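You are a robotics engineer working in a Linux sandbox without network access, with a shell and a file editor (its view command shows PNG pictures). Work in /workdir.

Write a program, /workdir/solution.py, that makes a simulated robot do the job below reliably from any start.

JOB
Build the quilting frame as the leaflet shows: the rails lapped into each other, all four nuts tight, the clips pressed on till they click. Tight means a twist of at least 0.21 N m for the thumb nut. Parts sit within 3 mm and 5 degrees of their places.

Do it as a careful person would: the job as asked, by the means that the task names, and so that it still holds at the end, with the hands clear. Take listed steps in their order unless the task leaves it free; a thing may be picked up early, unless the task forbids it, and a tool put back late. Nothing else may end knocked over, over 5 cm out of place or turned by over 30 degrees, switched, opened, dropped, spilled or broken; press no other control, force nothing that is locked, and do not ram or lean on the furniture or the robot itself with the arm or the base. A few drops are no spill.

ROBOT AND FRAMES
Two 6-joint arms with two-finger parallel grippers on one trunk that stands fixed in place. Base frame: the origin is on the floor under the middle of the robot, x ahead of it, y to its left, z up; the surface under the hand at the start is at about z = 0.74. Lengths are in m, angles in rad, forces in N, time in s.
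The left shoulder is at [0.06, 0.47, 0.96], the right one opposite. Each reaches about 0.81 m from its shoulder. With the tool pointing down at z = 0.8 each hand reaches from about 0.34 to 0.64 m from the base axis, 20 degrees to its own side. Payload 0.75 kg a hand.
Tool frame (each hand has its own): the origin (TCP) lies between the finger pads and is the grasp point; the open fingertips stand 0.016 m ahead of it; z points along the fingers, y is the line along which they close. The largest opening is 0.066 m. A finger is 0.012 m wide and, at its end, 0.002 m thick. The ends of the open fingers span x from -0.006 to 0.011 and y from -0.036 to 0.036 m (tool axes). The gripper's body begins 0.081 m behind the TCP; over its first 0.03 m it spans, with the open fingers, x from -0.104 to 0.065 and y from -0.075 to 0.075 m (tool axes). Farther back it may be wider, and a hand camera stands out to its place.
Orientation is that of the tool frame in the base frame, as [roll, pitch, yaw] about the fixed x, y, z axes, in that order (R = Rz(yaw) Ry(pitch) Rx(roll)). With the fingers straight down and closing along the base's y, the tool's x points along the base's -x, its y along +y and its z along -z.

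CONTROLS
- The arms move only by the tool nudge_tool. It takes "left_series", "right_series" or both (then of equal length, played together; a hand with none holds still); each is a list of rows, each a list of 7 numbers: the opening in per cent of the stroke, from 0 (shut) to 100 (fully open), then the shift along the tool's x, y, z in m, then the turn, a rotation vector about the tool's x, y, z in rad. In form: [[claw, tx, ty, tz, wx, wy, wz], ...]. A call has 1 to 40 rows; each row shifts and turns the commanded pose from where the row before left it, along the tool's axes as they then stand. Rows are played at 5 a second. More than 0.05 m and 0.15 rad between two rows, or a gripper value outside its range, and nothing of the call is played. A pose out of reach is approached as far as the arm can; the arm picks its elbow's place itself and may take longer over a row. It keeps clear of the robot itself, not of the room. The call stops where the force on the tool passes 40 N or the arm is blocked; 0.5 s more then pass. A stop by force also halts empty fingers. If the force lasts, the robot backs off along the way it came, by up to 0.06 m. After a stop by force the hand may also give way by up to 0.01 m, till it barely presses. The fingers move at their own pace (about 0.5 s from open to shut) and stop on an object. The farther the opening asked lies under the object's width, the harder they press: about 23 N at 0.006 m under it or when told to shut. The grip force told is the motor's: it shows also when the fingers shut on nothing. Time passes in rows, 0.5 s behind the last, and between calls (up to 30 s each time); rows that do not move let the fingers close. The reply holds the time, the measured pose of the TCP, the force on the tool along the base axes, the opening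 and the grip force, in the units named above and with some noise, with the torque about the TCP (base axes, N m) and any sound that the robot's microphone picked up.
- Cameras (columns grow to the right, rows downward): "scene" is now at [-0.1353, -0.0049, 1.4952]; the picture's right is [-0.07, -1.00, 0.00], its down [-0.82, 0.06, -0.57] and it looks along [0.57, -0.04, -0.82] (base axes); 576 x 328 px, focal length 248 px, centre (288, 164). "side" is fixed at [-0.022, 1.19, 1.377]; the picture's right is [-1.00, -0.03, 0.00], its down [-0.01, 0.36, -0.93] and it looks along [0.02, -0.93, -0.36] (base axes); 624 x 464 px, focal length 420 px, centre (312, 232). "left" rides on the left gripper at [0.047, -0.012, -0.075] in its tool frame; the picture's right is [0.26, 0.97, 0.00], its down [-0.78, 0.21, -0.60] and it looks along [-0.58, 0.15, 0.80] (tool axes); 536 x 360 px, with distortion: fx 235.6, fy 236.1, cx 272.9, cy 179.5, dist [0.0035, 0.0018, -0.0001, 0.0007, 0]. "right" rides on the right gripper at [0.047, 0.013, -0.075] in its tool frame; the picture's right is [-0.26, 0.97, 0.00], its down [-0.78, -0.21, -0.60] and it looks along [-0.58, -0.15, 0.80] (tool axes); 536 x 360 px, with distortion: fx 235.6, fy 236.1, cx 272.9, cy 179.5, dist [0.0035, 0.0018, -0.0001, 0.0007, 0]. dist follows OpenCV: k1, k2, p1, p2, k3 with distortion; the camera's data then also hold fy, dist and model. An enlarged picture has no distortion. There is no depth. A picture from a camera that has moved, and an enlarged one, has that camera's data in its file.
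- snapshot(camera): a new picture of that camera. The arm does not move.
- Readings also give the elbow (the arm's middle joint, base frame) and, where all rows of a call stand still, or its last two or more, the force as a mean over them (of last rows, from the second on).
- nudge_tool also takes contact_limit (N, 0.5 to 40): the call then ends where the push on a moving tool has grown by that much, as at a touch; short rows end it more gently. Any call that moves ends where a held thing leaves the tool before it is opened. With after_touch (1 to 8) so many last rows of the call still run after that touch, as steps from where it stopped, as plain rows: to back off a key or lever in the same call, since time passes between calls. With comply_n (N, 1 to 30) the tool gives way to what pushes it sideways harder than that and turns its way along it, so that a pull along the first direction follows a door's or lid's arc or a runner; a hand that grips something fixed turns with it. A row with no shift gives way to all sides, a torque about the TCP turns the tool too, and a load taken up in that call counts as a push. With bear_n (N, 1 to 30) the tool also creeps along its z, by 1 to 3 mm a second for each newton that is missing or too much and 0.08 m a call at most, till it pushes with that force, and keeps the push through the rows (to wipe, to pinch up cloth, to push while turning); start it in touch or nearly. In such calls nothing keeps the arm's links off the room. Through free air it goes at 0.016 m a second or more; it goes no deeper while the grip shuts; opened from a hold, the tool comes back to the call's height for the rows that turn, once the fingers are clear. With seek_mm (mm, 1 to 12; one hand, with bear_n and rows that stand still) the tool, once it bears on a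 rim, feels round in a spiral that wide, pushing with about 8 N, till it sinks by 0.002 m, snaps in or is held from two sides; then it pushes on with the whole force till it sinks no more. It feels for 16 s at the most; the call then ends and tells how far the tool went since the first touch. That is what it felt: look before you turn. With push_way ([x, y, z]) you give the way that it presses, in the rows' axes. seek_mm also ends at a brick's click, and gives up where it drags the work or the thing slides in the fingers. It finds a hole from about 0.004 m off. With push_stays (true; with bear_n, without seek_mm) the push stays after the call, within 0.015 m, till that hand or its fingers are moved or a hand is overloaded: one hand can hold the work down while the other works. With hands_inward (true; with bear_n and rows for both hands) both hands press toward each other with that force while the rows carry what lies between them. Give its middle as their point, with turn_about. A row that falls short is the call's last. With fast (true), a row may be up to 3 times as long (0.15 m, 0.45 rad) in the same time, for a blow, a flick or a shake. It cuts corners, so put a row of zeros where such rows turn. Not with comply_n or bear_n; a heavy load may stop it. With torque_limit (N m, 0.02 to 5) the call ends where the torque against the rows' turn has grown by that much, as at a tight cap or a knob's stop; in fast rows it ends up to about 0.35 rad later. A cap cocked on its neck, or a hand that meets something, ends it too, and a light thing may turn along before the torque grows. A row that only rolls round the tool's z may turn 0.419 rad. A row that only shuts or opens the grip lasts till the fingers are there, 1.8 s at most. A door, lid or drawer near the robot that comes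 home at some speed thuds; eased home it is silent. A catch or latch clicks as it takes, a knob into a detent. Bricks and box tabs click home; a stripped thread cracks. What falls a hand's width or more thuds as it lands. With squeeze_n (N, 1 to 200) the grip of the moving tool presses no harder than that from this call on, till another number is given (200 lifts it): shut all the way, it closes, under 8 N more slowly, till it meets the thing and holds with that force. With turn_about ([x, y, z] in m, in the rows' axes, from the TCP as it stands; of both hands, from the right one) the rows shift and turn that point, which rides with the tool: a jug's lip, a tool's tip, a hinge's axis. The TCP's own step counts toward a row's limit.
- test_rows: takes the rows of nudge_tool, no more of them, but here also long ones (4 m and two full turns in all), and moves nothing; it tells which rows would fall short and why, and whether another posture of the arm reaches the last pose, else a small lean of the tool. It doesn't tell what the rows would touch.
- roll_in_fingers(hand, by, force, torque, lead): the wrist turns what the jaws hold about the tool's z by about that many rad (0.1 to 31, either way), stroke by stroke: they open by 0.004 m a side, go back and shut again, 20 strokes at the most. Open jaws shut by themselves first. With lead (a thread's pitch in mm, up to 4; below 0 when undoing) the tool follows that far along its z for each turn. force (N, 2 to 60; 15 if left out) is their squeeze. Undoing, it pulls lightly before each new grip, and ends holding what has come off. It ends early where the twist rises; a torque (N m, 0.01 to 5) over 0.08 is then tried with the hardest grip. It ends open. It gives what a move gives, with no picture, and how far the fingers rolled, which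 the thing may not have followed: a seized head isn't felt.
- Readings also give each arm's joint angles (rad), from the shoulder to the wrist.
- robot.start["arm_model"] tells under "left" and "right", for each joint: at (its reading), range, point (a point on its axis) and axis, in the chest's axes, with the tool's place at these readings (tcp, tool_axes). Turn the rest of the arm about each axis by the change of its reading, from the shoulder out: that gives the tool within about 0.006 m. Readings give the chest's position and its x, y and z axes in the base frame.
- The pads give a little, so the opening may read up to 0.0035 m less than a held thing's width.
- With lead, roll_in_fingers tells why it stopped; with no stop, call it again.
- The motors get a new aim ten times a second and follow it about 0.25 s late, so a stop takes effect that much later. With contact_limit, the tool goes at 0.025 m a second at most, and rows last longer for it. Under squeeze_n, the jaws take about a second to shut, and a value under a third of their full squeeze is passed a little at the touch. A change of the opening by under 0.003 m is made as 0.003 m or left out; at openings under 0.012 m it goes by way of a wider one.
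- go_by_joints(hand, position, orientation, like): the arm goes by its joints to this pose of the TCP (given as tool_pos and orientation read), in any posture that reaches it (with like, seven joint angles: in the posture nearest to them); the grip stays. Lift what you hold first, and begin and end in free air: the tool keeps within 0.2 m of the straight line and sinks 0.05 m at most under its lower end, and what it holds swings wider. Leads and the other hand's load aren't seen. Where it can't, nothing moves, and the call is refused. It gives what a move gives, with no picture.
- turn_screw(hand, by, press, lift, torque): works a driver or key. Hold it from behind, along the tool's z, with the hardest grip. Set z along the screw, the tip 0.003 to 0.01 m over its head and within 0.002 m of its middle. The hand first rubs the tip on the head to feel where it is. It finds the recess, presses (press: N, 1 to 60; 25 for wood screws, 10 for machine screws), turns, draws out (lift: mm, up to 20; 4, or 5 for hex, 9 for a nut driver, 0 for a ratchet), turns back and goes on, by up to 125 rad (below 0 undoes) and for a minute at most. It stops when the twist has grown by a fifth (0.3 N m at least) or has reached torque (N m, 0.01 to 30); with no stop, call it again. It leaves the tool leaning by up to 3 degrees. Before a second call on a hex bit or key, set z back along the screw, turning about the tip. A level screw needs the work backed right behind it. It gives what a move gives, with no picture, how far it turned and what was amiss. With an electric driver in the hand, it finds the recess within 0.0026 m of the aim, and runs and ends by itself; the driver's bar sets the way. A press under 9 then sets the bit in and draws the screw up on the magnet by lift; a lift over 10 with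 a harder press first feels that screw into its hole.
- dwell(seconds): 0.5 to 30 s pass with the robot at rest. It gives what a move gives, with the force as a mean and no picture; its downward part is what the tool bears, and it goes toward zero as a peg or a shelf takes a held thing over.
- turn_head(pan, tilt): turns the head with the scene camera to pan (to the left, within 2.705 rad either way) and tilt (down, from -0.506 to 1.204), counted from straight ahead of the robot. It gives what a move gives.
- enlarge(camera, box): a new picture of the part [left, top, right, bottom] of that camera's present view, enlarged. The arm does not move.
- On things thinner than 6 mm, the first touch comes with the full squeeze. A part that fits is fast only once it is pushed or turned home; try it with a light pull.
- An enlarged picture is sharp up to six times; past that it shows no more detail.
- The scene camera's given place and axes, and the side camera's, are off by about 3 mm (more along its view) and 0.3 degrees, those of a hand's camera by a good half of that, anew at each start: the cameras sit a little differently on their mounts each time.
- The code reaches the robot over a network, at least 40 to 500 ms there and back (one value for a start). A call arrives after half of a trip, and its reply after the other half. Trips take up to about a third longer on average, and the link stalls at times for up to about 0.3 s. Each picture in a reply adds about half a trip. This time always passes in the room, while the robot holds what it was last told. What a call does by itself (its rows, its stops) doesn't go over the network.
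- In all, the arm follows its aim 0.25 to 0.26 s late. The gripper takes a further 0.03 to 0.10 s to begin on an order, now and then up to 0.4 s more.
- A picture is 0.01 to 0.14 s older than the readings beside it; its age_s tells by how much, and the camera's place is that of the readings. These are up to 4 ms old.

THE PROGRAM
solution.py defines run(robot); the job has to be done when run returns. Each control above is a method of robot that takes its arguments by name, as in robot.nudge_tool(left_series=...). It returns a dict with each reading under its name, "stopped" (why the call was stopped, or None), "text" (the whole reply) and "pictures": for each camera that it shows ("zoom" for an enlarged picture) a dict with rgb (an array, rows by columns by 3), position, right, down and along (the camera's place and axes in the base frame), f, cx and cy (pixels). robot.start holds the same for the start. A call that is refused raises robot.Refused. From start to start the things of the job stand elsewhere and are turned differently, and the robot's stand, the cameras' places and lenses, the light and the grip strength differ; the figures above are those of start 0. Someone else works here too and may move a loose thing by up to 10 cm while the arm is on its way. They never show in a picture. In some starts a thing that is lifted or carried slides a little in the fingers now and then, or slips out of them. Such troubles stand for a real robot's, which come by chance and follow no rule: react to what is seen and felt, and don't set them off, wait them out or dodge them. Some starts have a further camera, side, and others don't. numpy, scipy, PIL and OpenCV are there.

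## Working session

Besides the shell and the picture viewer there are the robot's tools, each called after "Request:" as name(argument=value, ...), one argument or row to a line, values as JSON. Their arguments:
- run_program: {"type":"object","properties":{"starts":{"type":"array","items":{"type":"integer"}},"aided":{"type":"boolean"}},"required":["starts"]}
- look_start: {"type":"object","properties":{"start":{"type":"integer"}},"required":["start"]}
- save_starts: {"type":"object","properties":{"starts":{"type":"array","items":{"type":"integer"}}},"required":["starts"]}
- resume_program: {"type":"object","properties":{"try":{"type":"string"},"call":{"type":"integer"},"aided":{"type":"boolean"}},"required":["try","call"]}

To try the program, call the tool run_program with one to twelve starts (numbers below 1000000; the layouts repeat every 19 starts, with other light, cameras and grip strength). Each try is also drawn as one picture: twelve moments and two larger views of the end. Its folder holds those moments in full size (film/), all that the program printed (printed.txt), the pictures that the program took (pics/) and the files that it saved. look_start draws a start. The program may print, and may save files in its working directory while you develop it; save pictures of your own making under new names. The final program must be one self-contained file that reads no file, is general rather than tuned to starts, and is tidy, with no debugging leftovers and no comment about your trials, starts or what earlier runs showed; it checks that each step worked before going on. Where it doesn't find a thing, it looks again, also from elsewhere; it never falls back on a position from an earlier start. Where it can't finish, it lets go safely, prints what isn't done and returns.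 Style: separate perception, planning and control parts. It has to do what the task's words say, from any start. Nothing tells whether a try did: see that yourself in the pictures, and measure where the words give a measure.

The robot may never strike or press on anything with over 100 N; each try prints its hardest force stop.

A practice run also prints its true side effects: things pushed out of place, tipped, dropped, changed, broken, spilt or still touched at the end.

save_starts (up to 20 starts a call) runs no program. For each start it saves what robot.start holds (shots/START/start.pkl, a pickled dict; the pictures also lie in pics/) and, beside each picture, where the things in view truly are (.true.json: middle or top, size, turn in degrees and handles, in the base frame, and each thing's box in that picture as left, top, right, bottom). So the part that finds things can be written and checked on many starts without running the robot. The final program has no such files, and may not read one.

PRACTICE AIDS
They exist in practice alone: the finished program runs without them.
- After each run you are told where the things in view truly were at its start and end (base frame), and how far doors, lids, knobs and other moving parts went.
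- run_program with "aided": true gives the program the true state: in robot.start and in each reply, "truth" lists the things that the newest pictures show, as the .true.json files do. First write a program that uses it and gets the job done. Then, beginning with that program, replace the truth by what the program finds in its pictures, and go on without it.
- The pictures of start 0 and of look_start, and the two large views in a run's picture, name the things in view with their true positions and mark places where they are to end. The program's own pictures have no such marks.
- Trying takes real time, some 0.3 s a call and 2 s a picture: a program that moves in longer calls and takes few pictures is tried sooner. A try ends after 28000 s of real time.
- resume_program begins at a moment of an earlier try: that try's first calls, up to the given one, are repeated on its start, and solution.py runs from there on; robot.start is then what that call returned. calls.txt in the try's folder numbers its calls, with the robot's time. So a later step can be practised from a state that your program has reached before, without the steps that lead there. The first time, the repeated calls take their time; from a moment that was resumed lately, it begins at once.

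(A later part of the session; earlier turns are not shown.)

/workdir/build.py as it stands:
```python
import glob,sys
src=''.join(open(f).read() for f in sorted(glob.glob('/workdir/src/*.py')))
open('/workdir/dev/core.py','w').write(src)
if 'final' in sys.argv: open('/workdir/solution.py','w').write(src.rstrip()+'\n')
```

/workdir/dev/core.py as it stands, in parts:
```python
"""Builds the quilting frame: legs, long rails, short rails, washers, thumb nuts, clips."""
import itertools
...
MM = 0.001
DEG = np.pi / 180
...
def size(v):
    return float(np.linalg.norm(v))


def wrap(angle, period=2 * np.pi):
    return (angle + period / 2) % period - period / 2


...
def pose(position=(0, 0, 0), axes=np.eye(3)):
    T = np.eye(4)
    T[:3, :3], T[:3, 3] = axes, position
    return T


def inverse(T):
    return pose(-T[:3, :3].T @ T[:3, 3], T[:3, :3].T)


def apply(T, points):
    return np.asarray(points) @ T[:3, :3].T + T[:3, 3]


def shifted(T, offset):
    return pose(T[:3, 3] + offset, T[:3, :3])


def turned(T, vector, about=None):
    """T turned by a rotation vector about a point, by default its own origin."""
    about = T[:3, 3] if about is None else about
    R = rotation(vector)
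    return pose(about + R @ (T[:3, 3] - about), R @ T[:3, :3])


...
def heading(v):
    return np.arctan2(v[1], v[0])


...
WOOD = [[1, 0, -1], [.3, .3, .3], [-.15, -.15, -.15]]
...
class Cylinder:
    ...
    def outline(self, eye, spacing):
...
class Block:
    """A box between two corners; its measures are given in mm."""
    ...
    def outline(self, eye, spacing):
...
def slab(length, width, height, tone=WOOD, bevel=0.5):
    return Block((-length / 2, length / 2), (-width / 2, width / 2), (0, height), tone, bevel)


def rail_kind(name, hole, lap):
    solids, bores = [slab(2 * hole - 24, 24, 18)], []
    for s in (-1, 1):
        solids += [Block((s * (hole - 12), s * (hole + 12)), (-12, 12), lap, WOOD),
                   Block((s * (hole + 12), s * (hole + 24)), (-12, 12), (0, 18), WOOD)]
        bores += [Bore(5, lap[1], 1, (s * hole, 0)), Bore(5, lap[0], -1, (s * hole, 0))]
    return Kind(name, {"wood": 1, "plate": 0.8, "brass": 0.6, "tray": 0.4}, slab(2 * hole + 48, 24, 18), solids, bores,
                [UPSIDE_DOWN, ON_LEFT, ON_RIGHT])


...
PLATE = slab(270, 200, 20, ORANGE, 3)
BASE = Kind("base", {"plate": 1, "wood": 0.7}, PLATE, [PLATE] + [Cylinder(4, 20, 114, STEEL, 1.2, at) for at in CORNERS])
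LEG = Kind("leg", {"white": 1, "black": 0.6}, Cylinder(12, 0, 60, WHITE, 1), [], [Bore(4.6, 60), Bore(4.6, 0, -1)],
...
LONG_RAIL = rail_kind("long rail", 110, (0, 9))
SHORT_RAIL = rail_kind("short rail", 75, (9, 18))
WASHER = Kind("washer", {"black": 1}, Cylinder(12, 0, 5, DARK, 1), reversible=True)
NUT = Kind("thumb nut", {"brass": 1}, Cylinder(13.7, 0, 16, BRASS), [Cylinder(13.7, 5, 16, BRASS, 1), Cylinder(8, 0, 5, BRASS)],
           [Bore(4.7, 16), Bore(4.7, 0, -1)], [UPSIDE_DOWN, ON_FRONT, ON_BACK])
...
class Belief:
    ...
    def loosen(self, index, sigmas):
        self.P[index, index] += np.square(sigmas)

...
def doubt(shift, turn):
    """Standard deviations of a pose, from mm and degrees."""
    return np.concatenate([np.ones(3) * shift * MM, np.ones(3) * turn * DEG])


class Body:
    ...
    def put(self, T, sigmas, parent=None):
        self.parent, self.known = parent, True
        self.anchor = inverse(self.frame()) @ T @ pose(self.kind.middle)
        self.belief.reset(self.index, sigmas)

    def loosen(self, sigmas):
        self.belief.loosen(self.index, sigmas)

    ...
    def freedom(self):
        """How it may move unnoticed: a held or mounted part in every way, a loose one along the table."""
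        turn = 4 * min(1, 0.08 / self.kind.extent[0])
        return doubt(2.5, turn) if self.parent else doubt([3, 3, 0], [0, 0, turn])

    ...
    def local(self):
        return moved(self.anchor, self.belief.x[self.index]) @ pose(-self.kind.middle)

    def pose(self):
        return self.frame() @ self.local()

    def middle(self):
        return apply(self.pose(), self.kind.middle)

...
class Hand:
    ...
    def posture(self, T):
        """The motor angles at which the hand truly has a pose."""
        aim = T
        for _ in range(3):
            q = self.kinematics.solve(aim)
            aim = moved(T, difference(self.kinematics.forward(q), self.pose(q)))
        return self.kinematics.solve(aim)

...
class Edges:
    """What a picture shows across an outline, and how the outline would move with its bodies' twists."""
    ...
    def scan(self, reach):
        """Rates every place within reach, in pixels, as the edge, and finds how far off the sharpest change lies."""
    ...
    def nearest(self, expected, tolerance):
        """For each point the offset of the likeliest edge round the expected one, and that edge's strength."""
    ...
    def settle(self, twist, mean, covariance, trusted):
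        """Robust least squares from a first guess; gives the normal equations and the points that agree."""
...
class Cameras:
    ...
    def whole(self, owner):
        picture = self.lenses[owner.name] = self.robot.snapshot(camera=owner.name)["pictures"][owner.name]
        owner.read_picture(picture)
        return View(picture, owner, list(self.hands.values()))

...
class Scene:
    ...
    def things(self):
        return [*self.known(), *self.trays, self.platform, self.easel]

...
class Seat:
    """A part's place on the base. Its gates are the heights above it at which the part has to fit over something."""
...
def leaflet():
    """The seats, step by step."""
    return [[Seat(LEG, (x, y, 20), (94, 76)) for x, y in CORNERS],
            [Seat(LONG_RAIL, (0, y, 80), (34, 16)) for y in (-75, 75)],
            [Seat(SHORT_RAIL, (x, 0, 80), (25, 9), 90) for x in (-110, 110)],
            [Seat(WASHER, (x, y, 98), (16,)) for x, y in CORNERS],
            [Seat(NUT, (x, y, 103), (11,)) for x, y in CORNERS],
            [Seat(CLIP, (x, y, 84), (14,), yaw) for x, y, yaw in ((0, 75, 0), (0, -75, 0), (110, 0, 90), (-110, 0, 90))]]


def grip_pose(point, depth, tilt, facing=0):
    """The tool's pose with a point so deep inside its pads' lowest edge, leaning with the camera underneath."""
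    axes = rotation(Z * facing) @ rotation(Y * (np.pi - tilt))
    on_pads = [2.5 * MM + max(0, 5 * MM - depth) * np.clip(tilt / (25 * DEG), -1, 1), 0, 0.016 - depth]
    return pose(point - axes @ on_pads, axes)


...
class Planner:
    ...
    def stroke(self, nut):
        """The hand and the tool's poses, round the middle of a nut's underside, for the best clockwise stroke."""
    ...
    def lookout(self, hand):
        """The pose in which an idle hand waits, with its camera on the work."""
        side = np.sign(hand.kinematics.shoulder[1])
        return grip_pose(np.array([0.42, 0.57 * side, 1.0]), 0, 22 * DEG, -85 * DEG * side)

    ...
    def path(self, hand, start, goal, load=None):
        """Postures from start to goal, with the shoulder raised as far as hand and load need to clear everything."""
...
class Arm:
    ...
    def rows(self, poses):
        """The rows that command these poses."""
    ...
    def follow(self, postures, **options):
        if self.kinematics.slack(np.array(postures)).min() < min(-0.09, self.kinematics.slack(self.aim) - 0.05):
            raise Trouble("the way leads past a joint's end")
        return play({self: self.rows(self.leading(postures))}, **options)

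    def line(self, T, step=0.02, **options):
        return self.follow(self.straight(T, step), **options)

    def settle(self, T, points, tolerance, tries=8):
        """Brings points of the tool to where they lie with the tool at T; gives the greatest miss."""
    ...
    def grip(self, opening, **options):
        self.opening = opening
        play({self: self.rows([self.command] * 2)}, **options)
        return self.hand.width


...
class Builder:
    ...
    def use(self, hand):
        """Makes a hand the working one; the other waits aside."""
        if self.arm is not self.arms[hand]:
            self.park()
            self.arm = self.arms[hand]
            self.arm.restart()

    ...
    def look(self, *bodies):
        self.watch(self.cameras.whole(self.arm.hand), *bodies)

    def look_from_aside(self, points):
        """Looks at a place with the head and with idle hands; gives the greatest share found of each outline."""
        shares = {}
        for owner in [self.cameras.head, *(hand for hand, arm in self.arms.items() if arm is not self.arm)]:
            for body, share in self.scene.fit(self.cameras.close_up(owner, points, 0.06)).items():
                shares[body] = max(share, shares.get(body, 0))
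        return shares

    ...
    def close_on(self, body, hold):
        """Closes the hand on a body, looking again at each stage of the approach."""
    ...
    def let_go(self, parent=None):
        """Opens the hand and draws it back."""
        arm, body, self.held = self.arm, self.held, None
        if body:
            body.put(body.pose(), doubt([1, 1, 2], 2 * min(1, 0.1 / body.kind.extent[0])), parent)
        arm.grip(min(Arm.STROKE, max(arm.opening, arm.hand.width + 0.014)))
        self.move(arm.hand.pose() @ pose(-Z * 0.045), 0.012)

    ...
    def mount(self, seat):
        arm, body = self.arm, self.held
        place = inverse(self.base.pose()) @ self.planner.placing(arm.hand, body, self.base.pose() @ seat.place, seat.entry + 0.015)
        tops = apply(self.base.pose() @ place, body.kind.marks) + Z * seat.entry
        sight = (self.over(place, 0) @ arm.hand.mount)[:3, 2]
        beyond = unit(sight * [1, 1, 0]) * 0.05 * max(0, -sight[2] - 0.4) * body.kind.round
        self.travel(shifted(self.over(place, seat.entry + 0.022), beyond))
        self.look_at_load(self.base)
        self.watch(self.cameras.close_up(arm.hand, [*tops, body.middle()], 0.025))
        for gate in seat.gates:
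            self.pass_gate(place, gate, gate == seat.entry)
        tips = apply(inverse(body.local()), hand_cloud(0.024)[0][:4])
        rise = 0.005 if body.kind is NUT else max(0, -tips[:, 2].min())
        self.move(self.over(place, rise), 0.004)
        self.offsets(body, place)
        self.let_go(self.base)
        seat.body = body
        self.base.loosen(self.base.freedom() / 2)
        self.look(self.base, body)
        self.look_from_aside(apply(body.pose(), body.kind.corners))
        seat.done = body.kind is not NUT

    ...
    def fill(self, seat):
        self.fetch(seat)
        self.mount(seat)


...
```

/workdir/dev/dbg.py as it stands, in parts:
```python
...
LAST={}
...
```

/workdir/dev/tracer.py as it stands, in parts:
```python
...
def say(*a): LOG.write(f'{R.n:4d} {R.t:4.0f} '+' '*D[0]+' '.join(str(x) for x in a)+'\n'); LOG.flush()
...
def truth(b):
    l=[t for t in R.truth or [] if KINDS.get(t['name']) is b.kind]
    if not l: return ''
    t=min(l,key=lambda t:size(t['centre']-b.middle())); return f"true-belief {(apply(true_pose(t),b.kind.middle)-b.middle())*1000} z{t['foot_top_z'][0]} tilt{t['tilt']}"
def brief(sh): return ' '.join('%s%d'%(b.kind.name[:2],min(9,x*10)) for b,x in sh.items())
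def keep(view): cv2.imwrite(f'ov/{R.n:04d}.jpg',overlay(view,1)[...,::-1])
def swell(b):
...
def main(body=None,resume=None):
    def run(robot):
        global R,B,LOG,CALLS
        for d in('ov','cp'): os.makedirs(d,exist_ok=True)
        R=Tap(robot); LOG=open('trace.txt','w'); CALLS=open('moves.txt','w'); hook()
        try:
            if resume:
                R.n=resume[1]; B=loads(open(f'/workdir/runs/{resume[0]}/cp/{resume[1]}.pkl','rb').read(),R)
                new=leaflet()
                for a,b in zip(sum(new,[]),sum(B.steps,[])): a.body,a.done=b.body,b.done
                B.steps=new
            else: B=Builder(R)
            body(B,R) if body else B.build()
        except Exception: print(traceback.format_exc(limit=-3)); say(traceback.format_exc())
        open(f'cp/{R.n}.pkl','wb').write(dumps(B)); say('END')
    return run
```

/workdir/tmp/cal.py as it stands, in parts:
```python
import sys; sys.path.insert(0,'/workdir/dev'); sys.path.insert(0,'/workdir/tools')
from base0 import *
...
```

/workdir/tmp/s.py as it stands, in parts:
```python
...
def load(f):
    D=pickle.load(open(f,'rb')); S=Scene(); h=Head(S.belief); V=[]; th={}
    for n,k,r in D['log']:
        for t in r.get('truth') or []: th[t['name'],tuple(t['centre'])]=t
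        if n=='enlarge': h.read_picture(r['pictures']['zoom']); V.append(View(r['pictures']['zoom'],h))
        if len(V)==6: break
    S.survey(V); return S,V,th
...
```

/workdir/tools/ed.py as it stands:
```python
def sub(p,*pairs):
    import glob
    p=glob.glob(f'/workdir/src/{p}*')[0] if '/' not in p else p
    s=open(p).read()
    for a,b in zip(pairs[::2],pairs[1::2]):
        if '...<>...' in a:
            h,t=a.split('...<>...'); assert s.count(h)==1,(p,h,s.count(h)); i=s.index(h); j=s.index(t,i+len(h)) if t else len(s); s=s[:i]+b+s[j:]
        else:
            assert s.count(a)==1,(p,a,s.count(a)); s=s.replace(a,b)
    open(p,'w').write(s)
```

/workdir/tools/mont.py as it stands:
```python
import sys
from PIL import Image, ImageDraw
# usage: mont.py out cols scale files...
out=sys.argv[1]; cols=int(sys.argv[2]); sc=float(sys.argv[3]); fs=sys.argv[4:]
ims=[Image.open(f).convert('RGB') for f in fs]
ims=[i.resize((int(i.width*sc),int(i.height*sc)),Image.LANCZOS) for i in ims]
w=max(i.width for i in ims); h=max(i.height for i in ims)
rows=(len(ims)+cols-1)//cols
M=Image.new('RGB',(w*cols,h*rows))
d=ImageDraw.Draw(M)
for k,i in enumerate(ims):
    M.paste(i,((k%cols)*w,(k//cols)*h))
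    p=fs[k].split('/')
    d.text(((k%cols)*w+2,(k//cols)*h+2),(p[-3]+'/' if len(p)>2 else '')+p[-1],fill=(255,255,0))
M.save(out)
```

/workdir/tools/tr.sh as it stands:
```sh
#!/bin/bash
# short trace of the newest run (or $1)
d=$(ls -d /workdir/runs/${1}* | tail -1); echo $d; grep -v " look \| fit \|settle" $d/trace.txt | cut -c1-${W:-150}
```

View /workdir/tmp/a.png

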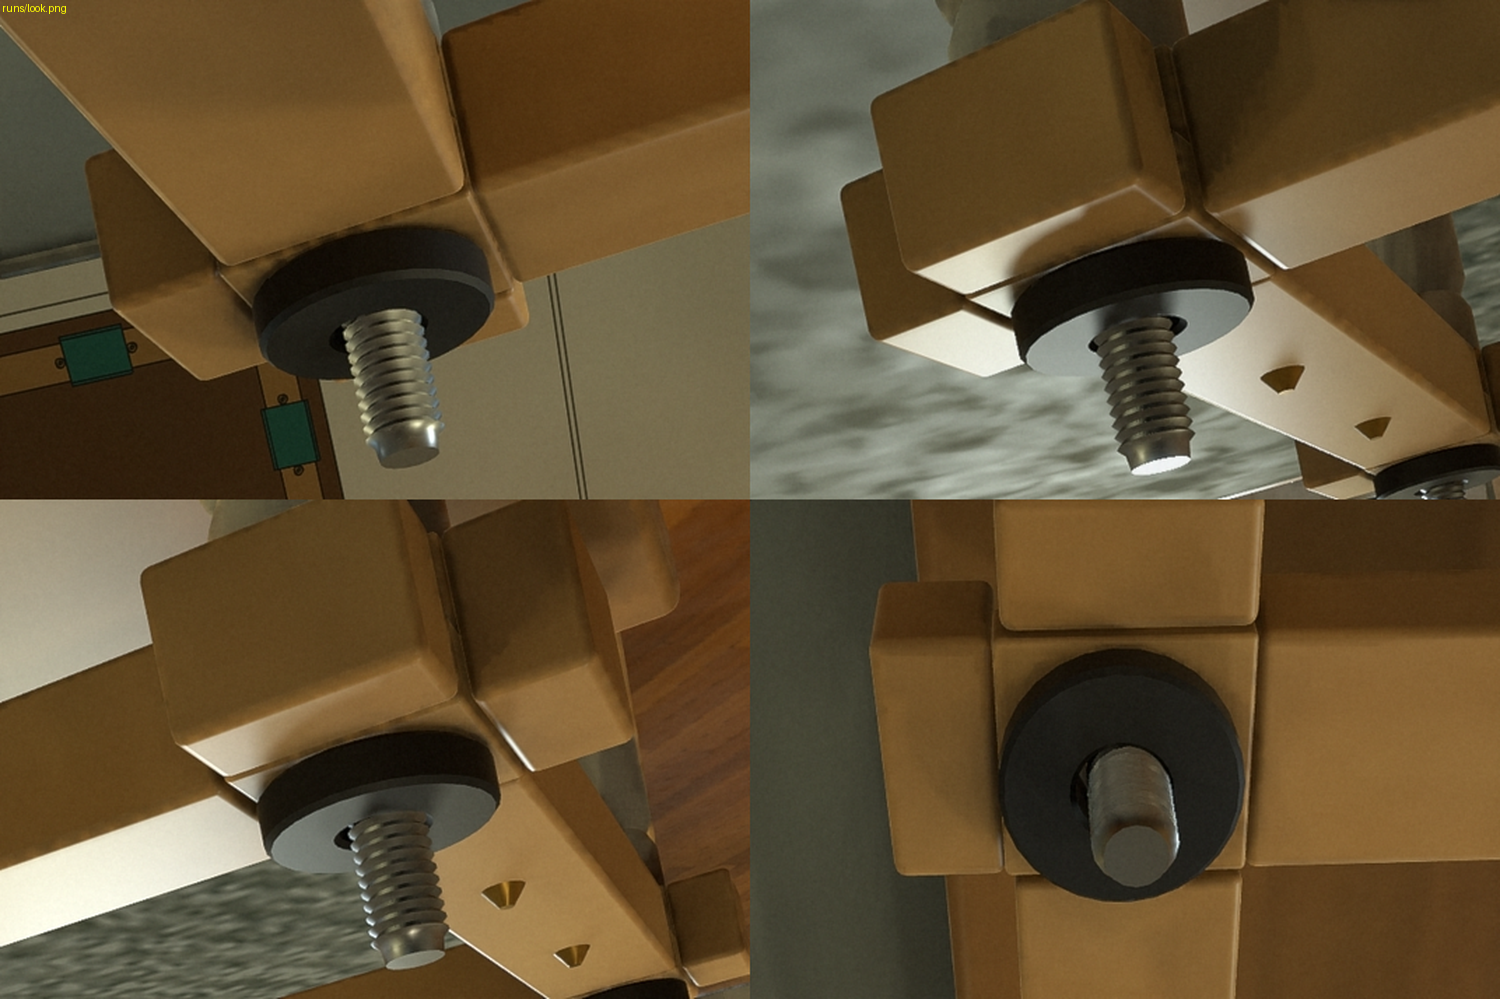

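```bash
cd /workdir
cat > tmp/e.py <<'E'
import sys; sys.path.insert(0,'/workdir/tools')
from ed import sub
sub('20_','[slab(2 * hole - 24, 24, 18)]','[slab(2 * hole - 24, 24, 18, bevel=1.2)]','(-12, 12), lap, WOOD)','(-12, 12), lap, WOOD, 1)',
'Block((s * (hole + 12), s * (hole + 24)), (-12, 12), (0, 18), WOOD)','Block((s * (hole + 12.5), s * (hole + 24)), (-12, 12), (0, 18), WOOD, 1.2)',
'rail_kind("short rail", 75, (9, 18))','rail_kind("short rail", 75, (9, 16))','STEEL, 1.2, at','STEEL, 1.8, at')
sub('50_','Seat(WASHER, (x, y, 98), (16,))','Seat(WASHER, (x, y, 96), (18,))','Seat(NUT, (x, y, 103), (11,))','Seat(NUT, (x, y, 101), (13,))',
'grip_pose(np.array([0.42, 0.57 * side, 1.0]), 0, 22 * DEG, -85 * DEG * side)','grip_pose(np.array([0.43, 0.55 * side, 1.0]), 0, 55 * DEG, -83 * DEG * side)')
sub('70_','rise = 0.005 if body.kind is NUT','rise = 0.007 if body.kind is NUT')
sub('/workdir/dev/tracer.py','''def keep(view): cv2''','''RES=[]
def resid(view):
    e=LAST.get('edges')
    if e is None or e.outline.view is not view: return
    o=e.outline; e2=Edges(o); e2.scan(8); r,st=e2.nearest(0*e2.noise,np.full(len(e2.noise),3.0))
    for k,b in enumerate(o.owners):
        m=(o.owner==k)
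        if isinstance(b,Body) and m.any() and e.agree[m].mean()>.55:
            g=np.linalg.norm(e2.rows[m,7*k:7*k+3],axis=1)
            RES.append((R.n,view.owner.name,b.kind.name,np.column_stack([o.local[m,0]*1e3,o.local[m,2],r[m]/g*1e3,1e3/g,st[m],o.bore[m]]).astype(np.float32)))
def keep(view): resid(view); cv2''',"""say('END')""","""pickle.dump(RES,open('res.pkl','wb')); say('END')""")
E
python3 tmp/e.py && python3 build.py && cat > solution.py <<'E'
import sys; sys.path.insert(0,'/workdir/dev')
from tracer import *
def body(B,R):
    for s in sum(B.steps,[]):
        if s.body: s.body.put(B.base.pose()@s.place,doubt([0.7,0.7,0.2],0.3),B.base)
    for h in B.arms: B.use(h)
    def tr(b):
        l=[t for t in R.truth if t['name']=='thumb nut' and t['centre'][2]>.83 and size(t['centre']-b.middle())<.03]
        return [(t['foot_top_z'][0],t['yaw'],t['tilt']) for t in l],[(t['centre'][:2],t['yaw']) for t in R.truth if 'base' in t['name']]
    for seat,top in ((B.steps[4][3],0.5),(B.steps[4][1],2)):
        B.fill(seat); nut=seat.body
        hand,arc=B.planner.stroke(nut); B.use(hand); arm=B.arm; say('arc',hand.name,len(arc),np.arccos(-arc[0][2,2])/DEG)
        at=lambda:pose(apply(B.base.pose(),[*seat.place[:2,3],nut.local()[2,3]]))
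        B.close_on(nut,inverse(nut.pose())@at()@arc[0])
        for k in range(40):
            arm.grip(0,squeeze_n=10); t0=arm.reply['right_torque'][2]; w=hand.width; y0=heading(hand.pose()[:3,1])
            ok=arm.follow([hand.posture(shifted(at()@T,-Z*MM*(1+i/40))) for i,T in enumerate(arc[1:])],torque_limit=0.12)
            r=arm.reply; turn=wrap(y0-heading(hand.pose()[:3,1])-2)+2; err=apply(hand.pose()@inverse(arc[0]),0*X)-at()[:3,3]
            arm.grip(0.04); done=int(np.clip(turn/(7.5*DEG),1,len(arc)-1))
            arm.follow([hand.posture(at()@T) for T in arc[:done][::-1]])
            B.base.loosen(B.base.freedom()/4); nut.loosen(doubt([.2,.2,.6],.5)); B.look(B.base,nut)
            if k%3==0 or not ok: B.look_from_aside(nut.middle())
            say('STROKE',k,ok,'turn %.0f'%(turn/DEG),'w',w,'T',t0,r['right_torque'][2],'F',r['right_force'],'err',err*1e3,'z %.1f'%(nut.local()[2,3]*1e3-101),tr(nut))
            arm.settle(at()@arc[0],B.PADS,MM,3)
            if not ok and nut.local()[2,3]<0.1025: break
        arm.grip(0,squeeze_n=200); y0=heading(hand.pose()[:3,1]); T0=at()@arc[0]
        for a in np.arange(2,7.5*len(arc)-7.5,2):
            arm.line(turned(T0,-Z*a*DEG,at()[:3,3])); r=arm.reply
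            if a%6==0: B.cameras.whole(hand)
            say('TIGHT',a,'turn %.1f'%(wrap(y0-heading(hand.pose()[:3,1]))/DEG),'T',r['right_torque'][2],'F',r['right_force'],tr(nut) if a%6==0 else '')
            if abs(r['right_torque'][2])>top or a>70: break
        B.base.loosen(B.base.freedom()); B.let_go(); B.look(B.base); say(tr(nut))
run=main(body,("024_start17",586))
E
```

```text
(no output)
```

Request:
resume_program(
  try="024_start17",
  call=586,
  aided=true,
)

```text
start 17: the program ran to its end; ended at 1304 s after 275 calls; force stops 0; side effects: none; picture: runs/026_start17/film.png
truly, at the start (base frame, m): frame base middle [0.466, -0.075, 0.797], turned -169.0 degrees; long rail middle [0.435, 0.162, 0.757], turned 6.0 degrees; short rail middle [0.424, 0.27, 0.757], turned 6.0 degrees; long rail middle [0.429, 0.216, 0.757], turned 6.0 degrees; short rail middle [0.364, 0.319, 0.757], turned -166.0 degrees; turned leg middle [0.563, -0.269, 0.778], turned -90.0 degrees; washer middle [0.413, -0.269, 0.757], turned -90.0 degrees; turned leg middle [0.543, -0.312, 0.778], turned -69.0 degrees; washer middle [0.413, -0.323, 0.757], turned -90.0 degrees; turned leg middle [0.54, -0.369, 0.778], turned -61.0 degrees; washer middle [0.413, -0.377, 0.757], turned -90.0 degrees; turned leg middle [0.563, -0.431, 0.778], turned -90.0 degrees; washer middle [0.413, -0.431, 0.757], turned -90.0 degrees; thumb nut middle [0.488, -0.269, 0.756], turned -90.0 degrees; quilt clip middle [0.338, -0.269, 0.756], turned 0.0 degrees; thumb nut middle [0.488, -0.323, 0.756], turned -90.0 degrees
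truly, at the end (base frame, m): frame base middle [0.374, -0.06, 0.797], turned -174.0 degrees; long rail middle [0.365, 0.015, 0.829], turned 6.0 degrees; short rail middle [0.483, -0.048, 0.829], turned -84.0 degrees; long rail middle [0.381, -0.134, 0.829], turned -174.0 degrees; short rail middle [0.264, -0.072, 0.829], turned -84.0 degrees; turned leg middle [0.475, 0.027, 0.79], turned -121.0 degrees; washer middle [0.475, 0.026, 0.838], turned -103.0 degrees; turned leg middle [0.491, -0.123, 0.79], turned -42.0 degrees; washer middle [0.491, -0.123, 0.838], turned -103.0 degrees; turned leg middle [0.256, 0.002, 0.79], turned -2.0 degrees; washer middle [0.273, -0.146, 0.838], turned -55.0 degrees; turned leg middle [0.272, -0.147, 0.79], turned -56.0 degrees; washer middle [0.256, 0.002, 0.838], turned -13.0 degrees; thumb nut middle [0.489, -0.269, 0.756], turned -90.0 degrees; quilt clip middle [0.339, -0.268, 0.756], turned 0.0 degrees; thumb nut middle [0.256, 0.003, 0.853], turned 142.0 degrees
Traceback (most recent call last):
  File "solution.py", line 21, in body
    B.base.loosen(B.base.freedom()/4); nut.loosen(doubt([.2,.2,.6],.5)); B.look(B.base,nut)
                                                                         ~~~~~~^^^^^^^^^^^^
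  File "/workdir/dev/core.py", line 1513, in look
    self.watch(self.cameras.whole(self.arm.hand), *bodies)
    ~~~~~~~~~~^^^^^^^^^^^^^^^^^^^^^^^^^^^^^^^^^^^^^^^^^^^^
  File "/workdir/dev/core.py", line 1510, in watch
    raise Trouble(f"the {body.kind.name} isn't seen where it should be")
core.Trouble: the base isn't seen where it should be
```

```bash
cd /workdir; W=170 tools/tr.sh
```

```text
/workdir/runs/026_start17
 589  860 == fill thumb nut@[110. -75.]
 589  860  close_on thumb nut15  right tilt 10 at [ 514.  -439.4  755.9] up [-0.  -0.2 57. ]
 601  876  close_on: w 0.0264 true-belief [-26.   62.4   0. ] z0.748 tilt0
 603  877 pick: in hand [ 1.4 -0.  -1.   0.4  0.4 -0. ]
 603  877 mount thumb nut@[110. -75.] 
 606  884  offsets [10.8  7.8 31.4] F [-3.4, -4.0, -0.4]
 612  888  offsets [-0.5 -0.7  9.3] F [1.3, 1.0, 0.5]
 613  889  offsets [-0.4 -1.1  8.3] F [-0.9, -0.4, 5.2]
 618  893 == done [ 0.2 -0.3  7.6] true-belief [   6.3 -144.6 -100.8] z0.748 tilt0
 618  893 arc right 25 0.0
 618  893 close_on thumb nut15  right tilt -1 at [ 482.7 -124.4  856.8] up [ 1.1  0.2 57. ]
 627  908 close_on: w 0.0272 true-belief [   6.5 -144.7 -101. ] z0.748 tilt0
 634  922 STROKE 0 True turn 179 w 0.0272 T 0.03 0.03 F [0.1, 0.6, 3.6] err [ 0.1 -0.3 -1.8] z 7.3 ([], [([0.371, -0.063], -175.0)])
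 641  939 STROKE 1 True turn 179 w 0.0276 T 0.01 0.05 F [-2.5, -2.7, 2.9] err [-0.5 -0.  -1.1] z 7.2 ([], [([0.371, -0.063], -175.0)])
 649  956 STROKE 2 True turn 180 w 0.0276 T -0.01 0.07 F [-1.0, -1.7, 3.0] err [ 0.  -0.4  1. ] z 6.9 ([], [([0.371, -0.063], -175.0)])
 659  973 STROKE 3 True turn 179 w 0.0272 T -0.03 0.04 F [-1.6, -1.5, 3.4] err [0.1 1.4 0.2] z 5.6 ([], [([0.373, -0.062], -174.0)])
 666  990 STROKE 4 True turn 180 w 0.0268 T 0.0 0.04 F [-3.2, -1.7, -3.4] err [ 0.3 -0.2 -0.7] z 5.4 ([], [([0.373, -0.062], -174.0)])
 674 1007 STROKE 5 True turn 180 w 0.0268 T 0.0 0.01 F [-2.0, -1.2, 4.2] err [-1.  -0.7 -1.6] z 5.1 ([], [([0.373, -0.062], -174.0)])
 683 1025 STROKE 6 True turn 180 w 0.0268 T -0.06 0.03 F [0.0, 0.6, 4.6] err [ 0.2 -0.3 -1. ] z 3.6 ([], [([0.373, -0.062], -174.0)])
 689 1041 STROKE 7 True turn 180 w 0.0268 T -0.02 0.03 F [0.7, 0.5, 2.4] err [ 0.4 -0.  -1. ] z 3.3 ([], [([0.373, -0.062], -174.0)])
 694 1058 STROKE 8 True turn 180 w 0.0268 T 0.01 0.04 F [-3.0, -1.9, 1.6] err [ 0.6  0.1 -0.2] z 3.1 ([], [([0.373, -0.062], -174.0)])
 702 1073 STROKE 9 True turn 180 w 0.0268 T 0.01 0.02 F [0.6, -0.7, 3.7] err [ 1.  -0.1 -0.6] z 1.6 ([], [([0.373, -0.062], -174.0)])
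 710 1092 STROKE 10 True turn 180 w 0.0268 T -0.04 0.03 F [-5.4, -4.6, 0.8] err [-0.2  0.1 -0.2] z 1.5 ([], [([0.374, -0.062], -173.0)])
 716 1107 STROKE 11 True turn 179 w 0.0268 T 0.0 0.06 F [-5.1, -2.8, 2.1] err [ 0.7  0.5 -1.2] z 1.0 ([], [([0.374, -0.061], -173.0)])
 719 1112 ! stopped in row 4 (right hand): the torque grew by the amount asked; th [] [-0.5, -0.7, -0.6]
 725 1115 STROKE 12 False turn 16 w 0.0268 T 0.01 -0.03 F [-0.5, -0.7, -0.6] err [ 1.3  0.1 -1.1] z 0.3 ([], [([0.374, -0.061], -173.0)])
 729 1119 TIGHT 2.0 turn 0.5 T 0.17 F [-1.8, -1.9, 2.1] 
 730 1120 TIGHT 4.0 turn 2.7 T 0.18 F [2.0, 0.9, 9.2] 
 732 1121 TIGHT 6.0 turn 4.1 T 0.22 F [-1.0, -1.4, 3.0] ([], [([0.374, -0.061], -173.0)])
 733 1122 TIGHT 8.0 turn 7.2 T 0.12 F [0.5, 0.5, 7.6] 
 734 1123 TIGHT 10.0 turn 9.3 T 0.07 F [1.6, 0.5, 7.3] 
 736 1124 TIGHT 12.0 turn 11.3 T 0.12 F [-3.6, -2.8, 1.3] ([], [([0.374, -0.061], -173.0)])
 737 1125 TIGHT 14.0 turn 12.9 T 0.15 F [0.6, -0.6, 6.0] 
 738 1125 TIGHT 16.0 turn 14.5 T 0.16 F [-0.4, -0.8, 8.0] 
 740 1126 TIGHT 18.0 turn 16.1 T 0.27 F [-2.0, -1.9, 5.0] ([], [([0.374, -0.061], -173.0)])
 741 1127 TIGHT 20.0 turn 17.7 T 0.29 F [-1.3, -1.9, 3.8] 
 742 1128 TIGHT 22.0 turn 19.7 T 0.29 F [1.3, 0.8, 5.4] 
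 744 1129 TIGHT 24.0 turn 21.5 T 0.35 F [1.0, 1.4, 4.8] ([], [([0.374, -0.061], -173.0)])
 745 1130 TIGHT 26.0 turn 23.2 T 0.38 F [2.4, 0.0, 5.6] 
 746 1130 TIGHT 28.0 turn 25.0 T 0.41 F [2.5, 0.3, 5.4] 
 748 1131 TIGHT 30.0 turn 26.8 T 0.45 F [2.3, -0.3, 4.5] ([], [([0.374, -0.061], -173.0)])
 749 1132 TIGHT 32.0 turn 29.0 T 0.43 F [2.9, 0.4, 4.1] 
 750 1133 TIGHT 34.0 turn 30.5 T 0.45 F [2.2, 0.9, 5.3] 
 752 1134 TIGHT 36.0 turn 33.1 T 0.38 F [1.8, -0.3, 3.4] ([], [([0.374, -0.061], -173.0)])
 753 1135 TIGHT 38.0 turn 35.4 T 0.37 F [-0.2, -1.6, 4.2] 
 754 1136 TIGHT 40.0 turn 37.4 T 0.37 F [1.2, -1.5, 4.6] 
 756 1136 TIGHT 42.0 turn 39.7 T 0.31 F [-0.4, -1.2, 3.9] ([], [([0.374, -0.061], -173.0)])
 757 1137 TIGHT 44.0 turn 42.2 T 0.28 F [-0.2, -0.6, 2.8] 
 758 1138 TIGHT 46.0 turn 44.2 T 0.26 F [-3.4, -4.2, 1.3] 
 760 1139 TIGHT 48.0 turn 46.6 T 0.18 F [-1.7, -2.0, 4.5] ([], [([0.374, -0.061], -173.0)])
 761 1140 TIGHT 50.0 turn 48.4 T 0.15 F [2.3, 1.1, 5.3] 
 762 1141 TIGHT 52.0 turn 50.7 T 0.13 F [-0.4, -1.6, 2.1] 
 764 1142 TIGHT 54.0 turn 53.3 T 0.08 F [-0.6, -0.7, 3.2] ([], [([0.374, -0.061], -173.0)])
 765 1143 TIGHT 56.0 turn 54.7 T 0.17 F [-0.5, -1.8, 0.0] 
 766 1143 TIGHT 58.0 turn 56.0 T 0.24 F [-0.6, -1.2, 2.3] 
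 768 1144 TIGHT 60.0 turn 57.7 T 0.32 F [1.8, 0.6, 6.2] ([], [([0.374, -0.061], -173.0)])
 769 1145 TIGHT 62.0 turn 59.1 T 0.42 F [-1.1, -3.4, 1.5] 
 770 1146 TIGHT 64.0 turn 60.6 T 0.44 F [-4.0, -4.3, 1.1] 
 772 1147 TIGHT 66.0 turn 62.7 T 0.46 F [-2.5, -1.5, 1.7] ([], [([0.374, -0.061], -173.0)])
 773 1148 TIGHT 68.0 turn 65.2 T 0.4 F [-1.0, -0.6, 2.1] 
 774 1148 TIGHT 70.0 turn 67.4 T 0.35 F [-3.3, -3.8, 1.3] 
 776 1149 TIGHT 72.0 turn 69.6 T 0.36 F [-3.2, -2.4, 0.7] ([], [([0.374, -0.061], -173.0)])
 779 1152 ([], [([0.374, -0.061], -173.0)])
 779 1152 == fill thumb nut@[-110.   75.]
 779 1152  close_on thumb nut16  right tilt 0 at [ 484.6 -320.2  756.2] up [ 0.  -0.2 57. ]
 790 1167  close_on: w 0.0264 true-belief [ 4.3 -2.8 -0.2] z0.748 tilt0
 792 1169 pick: in hand [-0.3 -0.1  0.7  0.5  0.6 -0. ]
 792 1169 mount thumb nut@[-110.   75.] 
 795 1175  offsets [ 9.1 14.6 33.8] F [-2.4, -5.0, -1.8]
 805 1184  offsets [-0.1 -0.   9. ] F [-0.5, -0.9, 1.2]
 806 1184  offsets [-0.3 -0.   7.8] F [0.3, 0.0, 8.3]
 811 1187 == done [-0.2 -0.2  7.6] true-belief [ 5.4 -1.9 -1.2] z0.848 tilt0
 814 1199 arc left 25 0.0
 814 1199 close_on thumb nut16  left tilt 1 at [250.6   1.9 857.2] up [ 0.4  1.7 57. ]
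 825 1218 close_on: w 0.0272 true-belief [ 5.4 -2.  -1.2] z0.848 tilt0
 832 1232 STROKE 0 True turn 180 w 0.0272 T -0.03 -0.02 F [1.6, -0.6, -0.5] err [-2.  -0.8 -1.8] z 7.0 ([(0.847, 139.0, 0)], [([0.374, -0.061], -173.0)])
 839 1250 STROKE 1 True turn 180 w 0.0276 T 0.02 0.0 F [0.8, -0.1, -0.2] err [-1.2 -0.6 -1.3] z 7.1 ([(0.847, -40.0, 0)], [([0.374, -0.061], -173.0)])
 846 1270 STROKE 2 True turn 180 w 0.0276 T 0.0 0.05 F [0.6, 0.4, -0.7] err [ 0.3 -0.5  0.2] z 7.0 ([(0.846, 141.0, 0)], [([0.374, -0.06], -174.0)])
 855 1286 STROKE 3 True turn 180 w 0.0276 T 0.0 0.0 F [0.0, 0.4, -0.4] err [-1.2 -0.2 -2.6] z 5.3 ([(0.846, -39.0, 0)], [([0.374, -0.06], -174.0)])
 861 1304 Traceback (most recent call last):
  File "/workdir/dev/tracer.py", line 106, in run
    body(B,R) if body else B.build()
    ~~~~^^^^^
  File "solution.py", line 21, in body
    B.base.loosen(B.base.freedom()/4); nut.loosen(doubt([.2,.2,.6],.5)); B.look(B.base,nut)
                                                                         ~~~~~~^^^^^^^^^^^^
  File "/workdir/dev/core.py", line 1513, in look
    self.watch(self.cameras.whole(self.arm.hand), *bodies)
    ~~~~~~~~~~^^^^^^^^^^^^^^^^^^^^^^^^^^^^^^^^^^^^^^^^^^^^
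  File "/workdir/dev/core.py", line 1510, in watch
    raise Trouble(f"the {body.kind.name} isn't seen where it should be")
core.Trouble: the base isn't seen where it should be

 861 1304 END
```

```bash
cd /workdir
d=runs/026_start17; grep " look \| fit " $d/trace.txt | tail -12 | cut -c1-200; rm -f tmp/a.png; python3 tools/mont.py tmp/a.png 2 1.3 $(ls $d/ov/* | tail -4)
cat > tools/res.py <<'E'
import pickle,sys,numpy as np,collections
D=collections.defaultdict(list)
for f in sys.argv[1:]:
  for n,cam,kind,A in pickle.load(open(f+'/res.pkl','rb')):
    A=A[(A[:,7]<0.75)&(A[:,8]>.4)]
    for a in A:
        x,y,z,nx,ny,nz=a[:6]
        if kind=='base': part='plate' if z<20.5 else 'studtop' if z>111 else 'thread' if z>96 else 'shank'
        elif 'rail' in kind: h=110 if 'long' in kind else 75; part='body' if abs(x)<h-13 else 'end' if abs(x)>h+22.7 else 'lap' if abs(x)<h+13 else 'horn'
        elif kind=='leg': part='end' if z<1 or z>59 else 'band' if z<12 or z>48 else 'mid'
        elif kind=='thumb nut': part='boss' if np.hypot(x,y)<9 else 'wheel'
        elif kind=='clip': part='end' if abs(x)>19.4 else 'side' if abs(y)>14.5 else 'in'
        else: part=''
        if a[9]: part='bore'
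        D[kind,part,int(np.digitize(nz,[-.85,-.3,.3,.85]))-2].append(a[6])
rows=collections.defaultdict(list)
for k in sorted(D):
    if len(D[k])>40: rows[k[:2]].append('nz%+d: %+.2f(%.2f,%d)'%(k[2],np.median(D[k]),np.subtract(*np.percentile(D[k],[75,25])),len(D[k])))
for k,v in rows.items(): print(*k,*v)
E
python3 tools/res.py $d
```

```text
 817 1210  look ba6 lo9 lo9 sh9 sh9 le5 th7 wa9 | thumb nut16 [ 0.   0.   0.   0.2 -0.1 -0. ] s-0.16
 819 1212  look ba8 lo9 lo9 sh9 sh9 le2 th9 wa7 wa9 | thumb nut16 [-0.   0.   0.  -0.1  0.1  0. ] s-0.11
 821 1213  look ba8 lo9 lo8 sh8 th9 wa9 wa9 | thumb nut16 [-0.   0.   0.  -0.   0.   0.2] s-0.21
 830 1232 look ba5 lo8 sh9 th9 wa9 wa9 | base0 [-0.5  0.1  0.  -0.   0.  -0. ] s-0.40 | thumb nut16 [-0.3 -0.   0.   0.1  0.3  0.1] s-0.12
 831 1232 fit scene ba6 lo9 lo9 sh9 le9 le9 th9 wa9 wa9 
 832 1232 fit right ba7 lo6 lo8 sh9 le8 th9 wa9 
 839 1250 look ba6 lo8 sh9 th9 wa7 wa9 | base0 [-0.3  0.3 -0.  -0.  -0.  -0.1] s-0.49 | thumb nut16 [-0.2 -0.1  0.1  0.1  0.2  0.1] s-0.18
 846 1270 look ba6 lo8 sh9 th9 wa8 wa9 | base0 [ 0.1  0.1 -0.  -0.  -0.  -0.1] s-0.36 | thumb nut16 [-0.3 -0.1 -0.1  0.3  0.3 -0. ] s-0.20
 853 1286 look ba6 lo7 sh9 th9 wa8 wa9 | base0 [-0.1  0.5 -0.  -0.  -0.  -0.1] s-0.25 | thumb nut16 [-0.3 -0.1  0.   0.1 -0.1  0.2] s-0.30
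 854 1286 fit scene ba7 lo9 lo9 sh9 le9 le9 th9 wa9 wa9 
 855 1286 fit right ba5 lo9 lo8 sh9 le8 th9 wa9 
 861 1304 look ba3 lo8 sh9 th9 wa8 | base0 [-0.3  0.2  0.   0.   0.  -0. ] s-0.46 | thumb nut16 [-0.1  0.1  0.1  0.5 -0.1 -0. ] s-0.20
base plate nz-1: -1.22(0.65,91) nz+0: -0.28(0.22,540) nz+1: -0.15(0.22,74)
base studtop nz+0: +0.16(0.24,46) nz+1: +0.06(0.40,47)
base thread nz+0: +0.20(0.60,72)
clip end nz+1: -0.55(0.59,41)
leg band nz+0: +0.01(0.28,120)
leg end nz-1: +0.02(0.37,120)
leg mid nz+0: +0.01(0.24,223)
long rail body nz-2: -0.90(0.40,195) nz-1: -0.74(0.11,142) nz+0: -0.09(0.24,757) nz+1: -0.58(0.38,119) nz+2: -0.78(0.42,308)
long rail end nz+0: -0.08(0.85,188)
long rail horn nz+0: -0.12(0.37,74)
long rail lap nz+0: -0.22(1.03,65)
short rail body nz-1: -0.40(0.34,132) nz+0: -0.40(0.34,509) nz+1: -0.49(0.32,342)
short rail end nz+0: -0.19(0.49,73)
short rail horn nz+0: -0.17(0.36,59)
short rail lap nz+0: +0.08(0.30,45)
thumb nut bore nz-1: -0.44(0.17,234) nz+0: -0.50(0.20,339) nz+1: -0.46(0.15,277)
thumb nut boss nz-2: +0.25(0.32,58)
thumb nut wheel nz-1: -0.16(0.26,357) nz+0: -0.13(0.55,901) nz+1: -0.26(0.19,563)
washer  nz-1: -0.05(0.34,156) nz+0: -0.02(0.34,404) nz+1: -0.07(0.38,96) nz+2: +0.00(0.14,85)
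```

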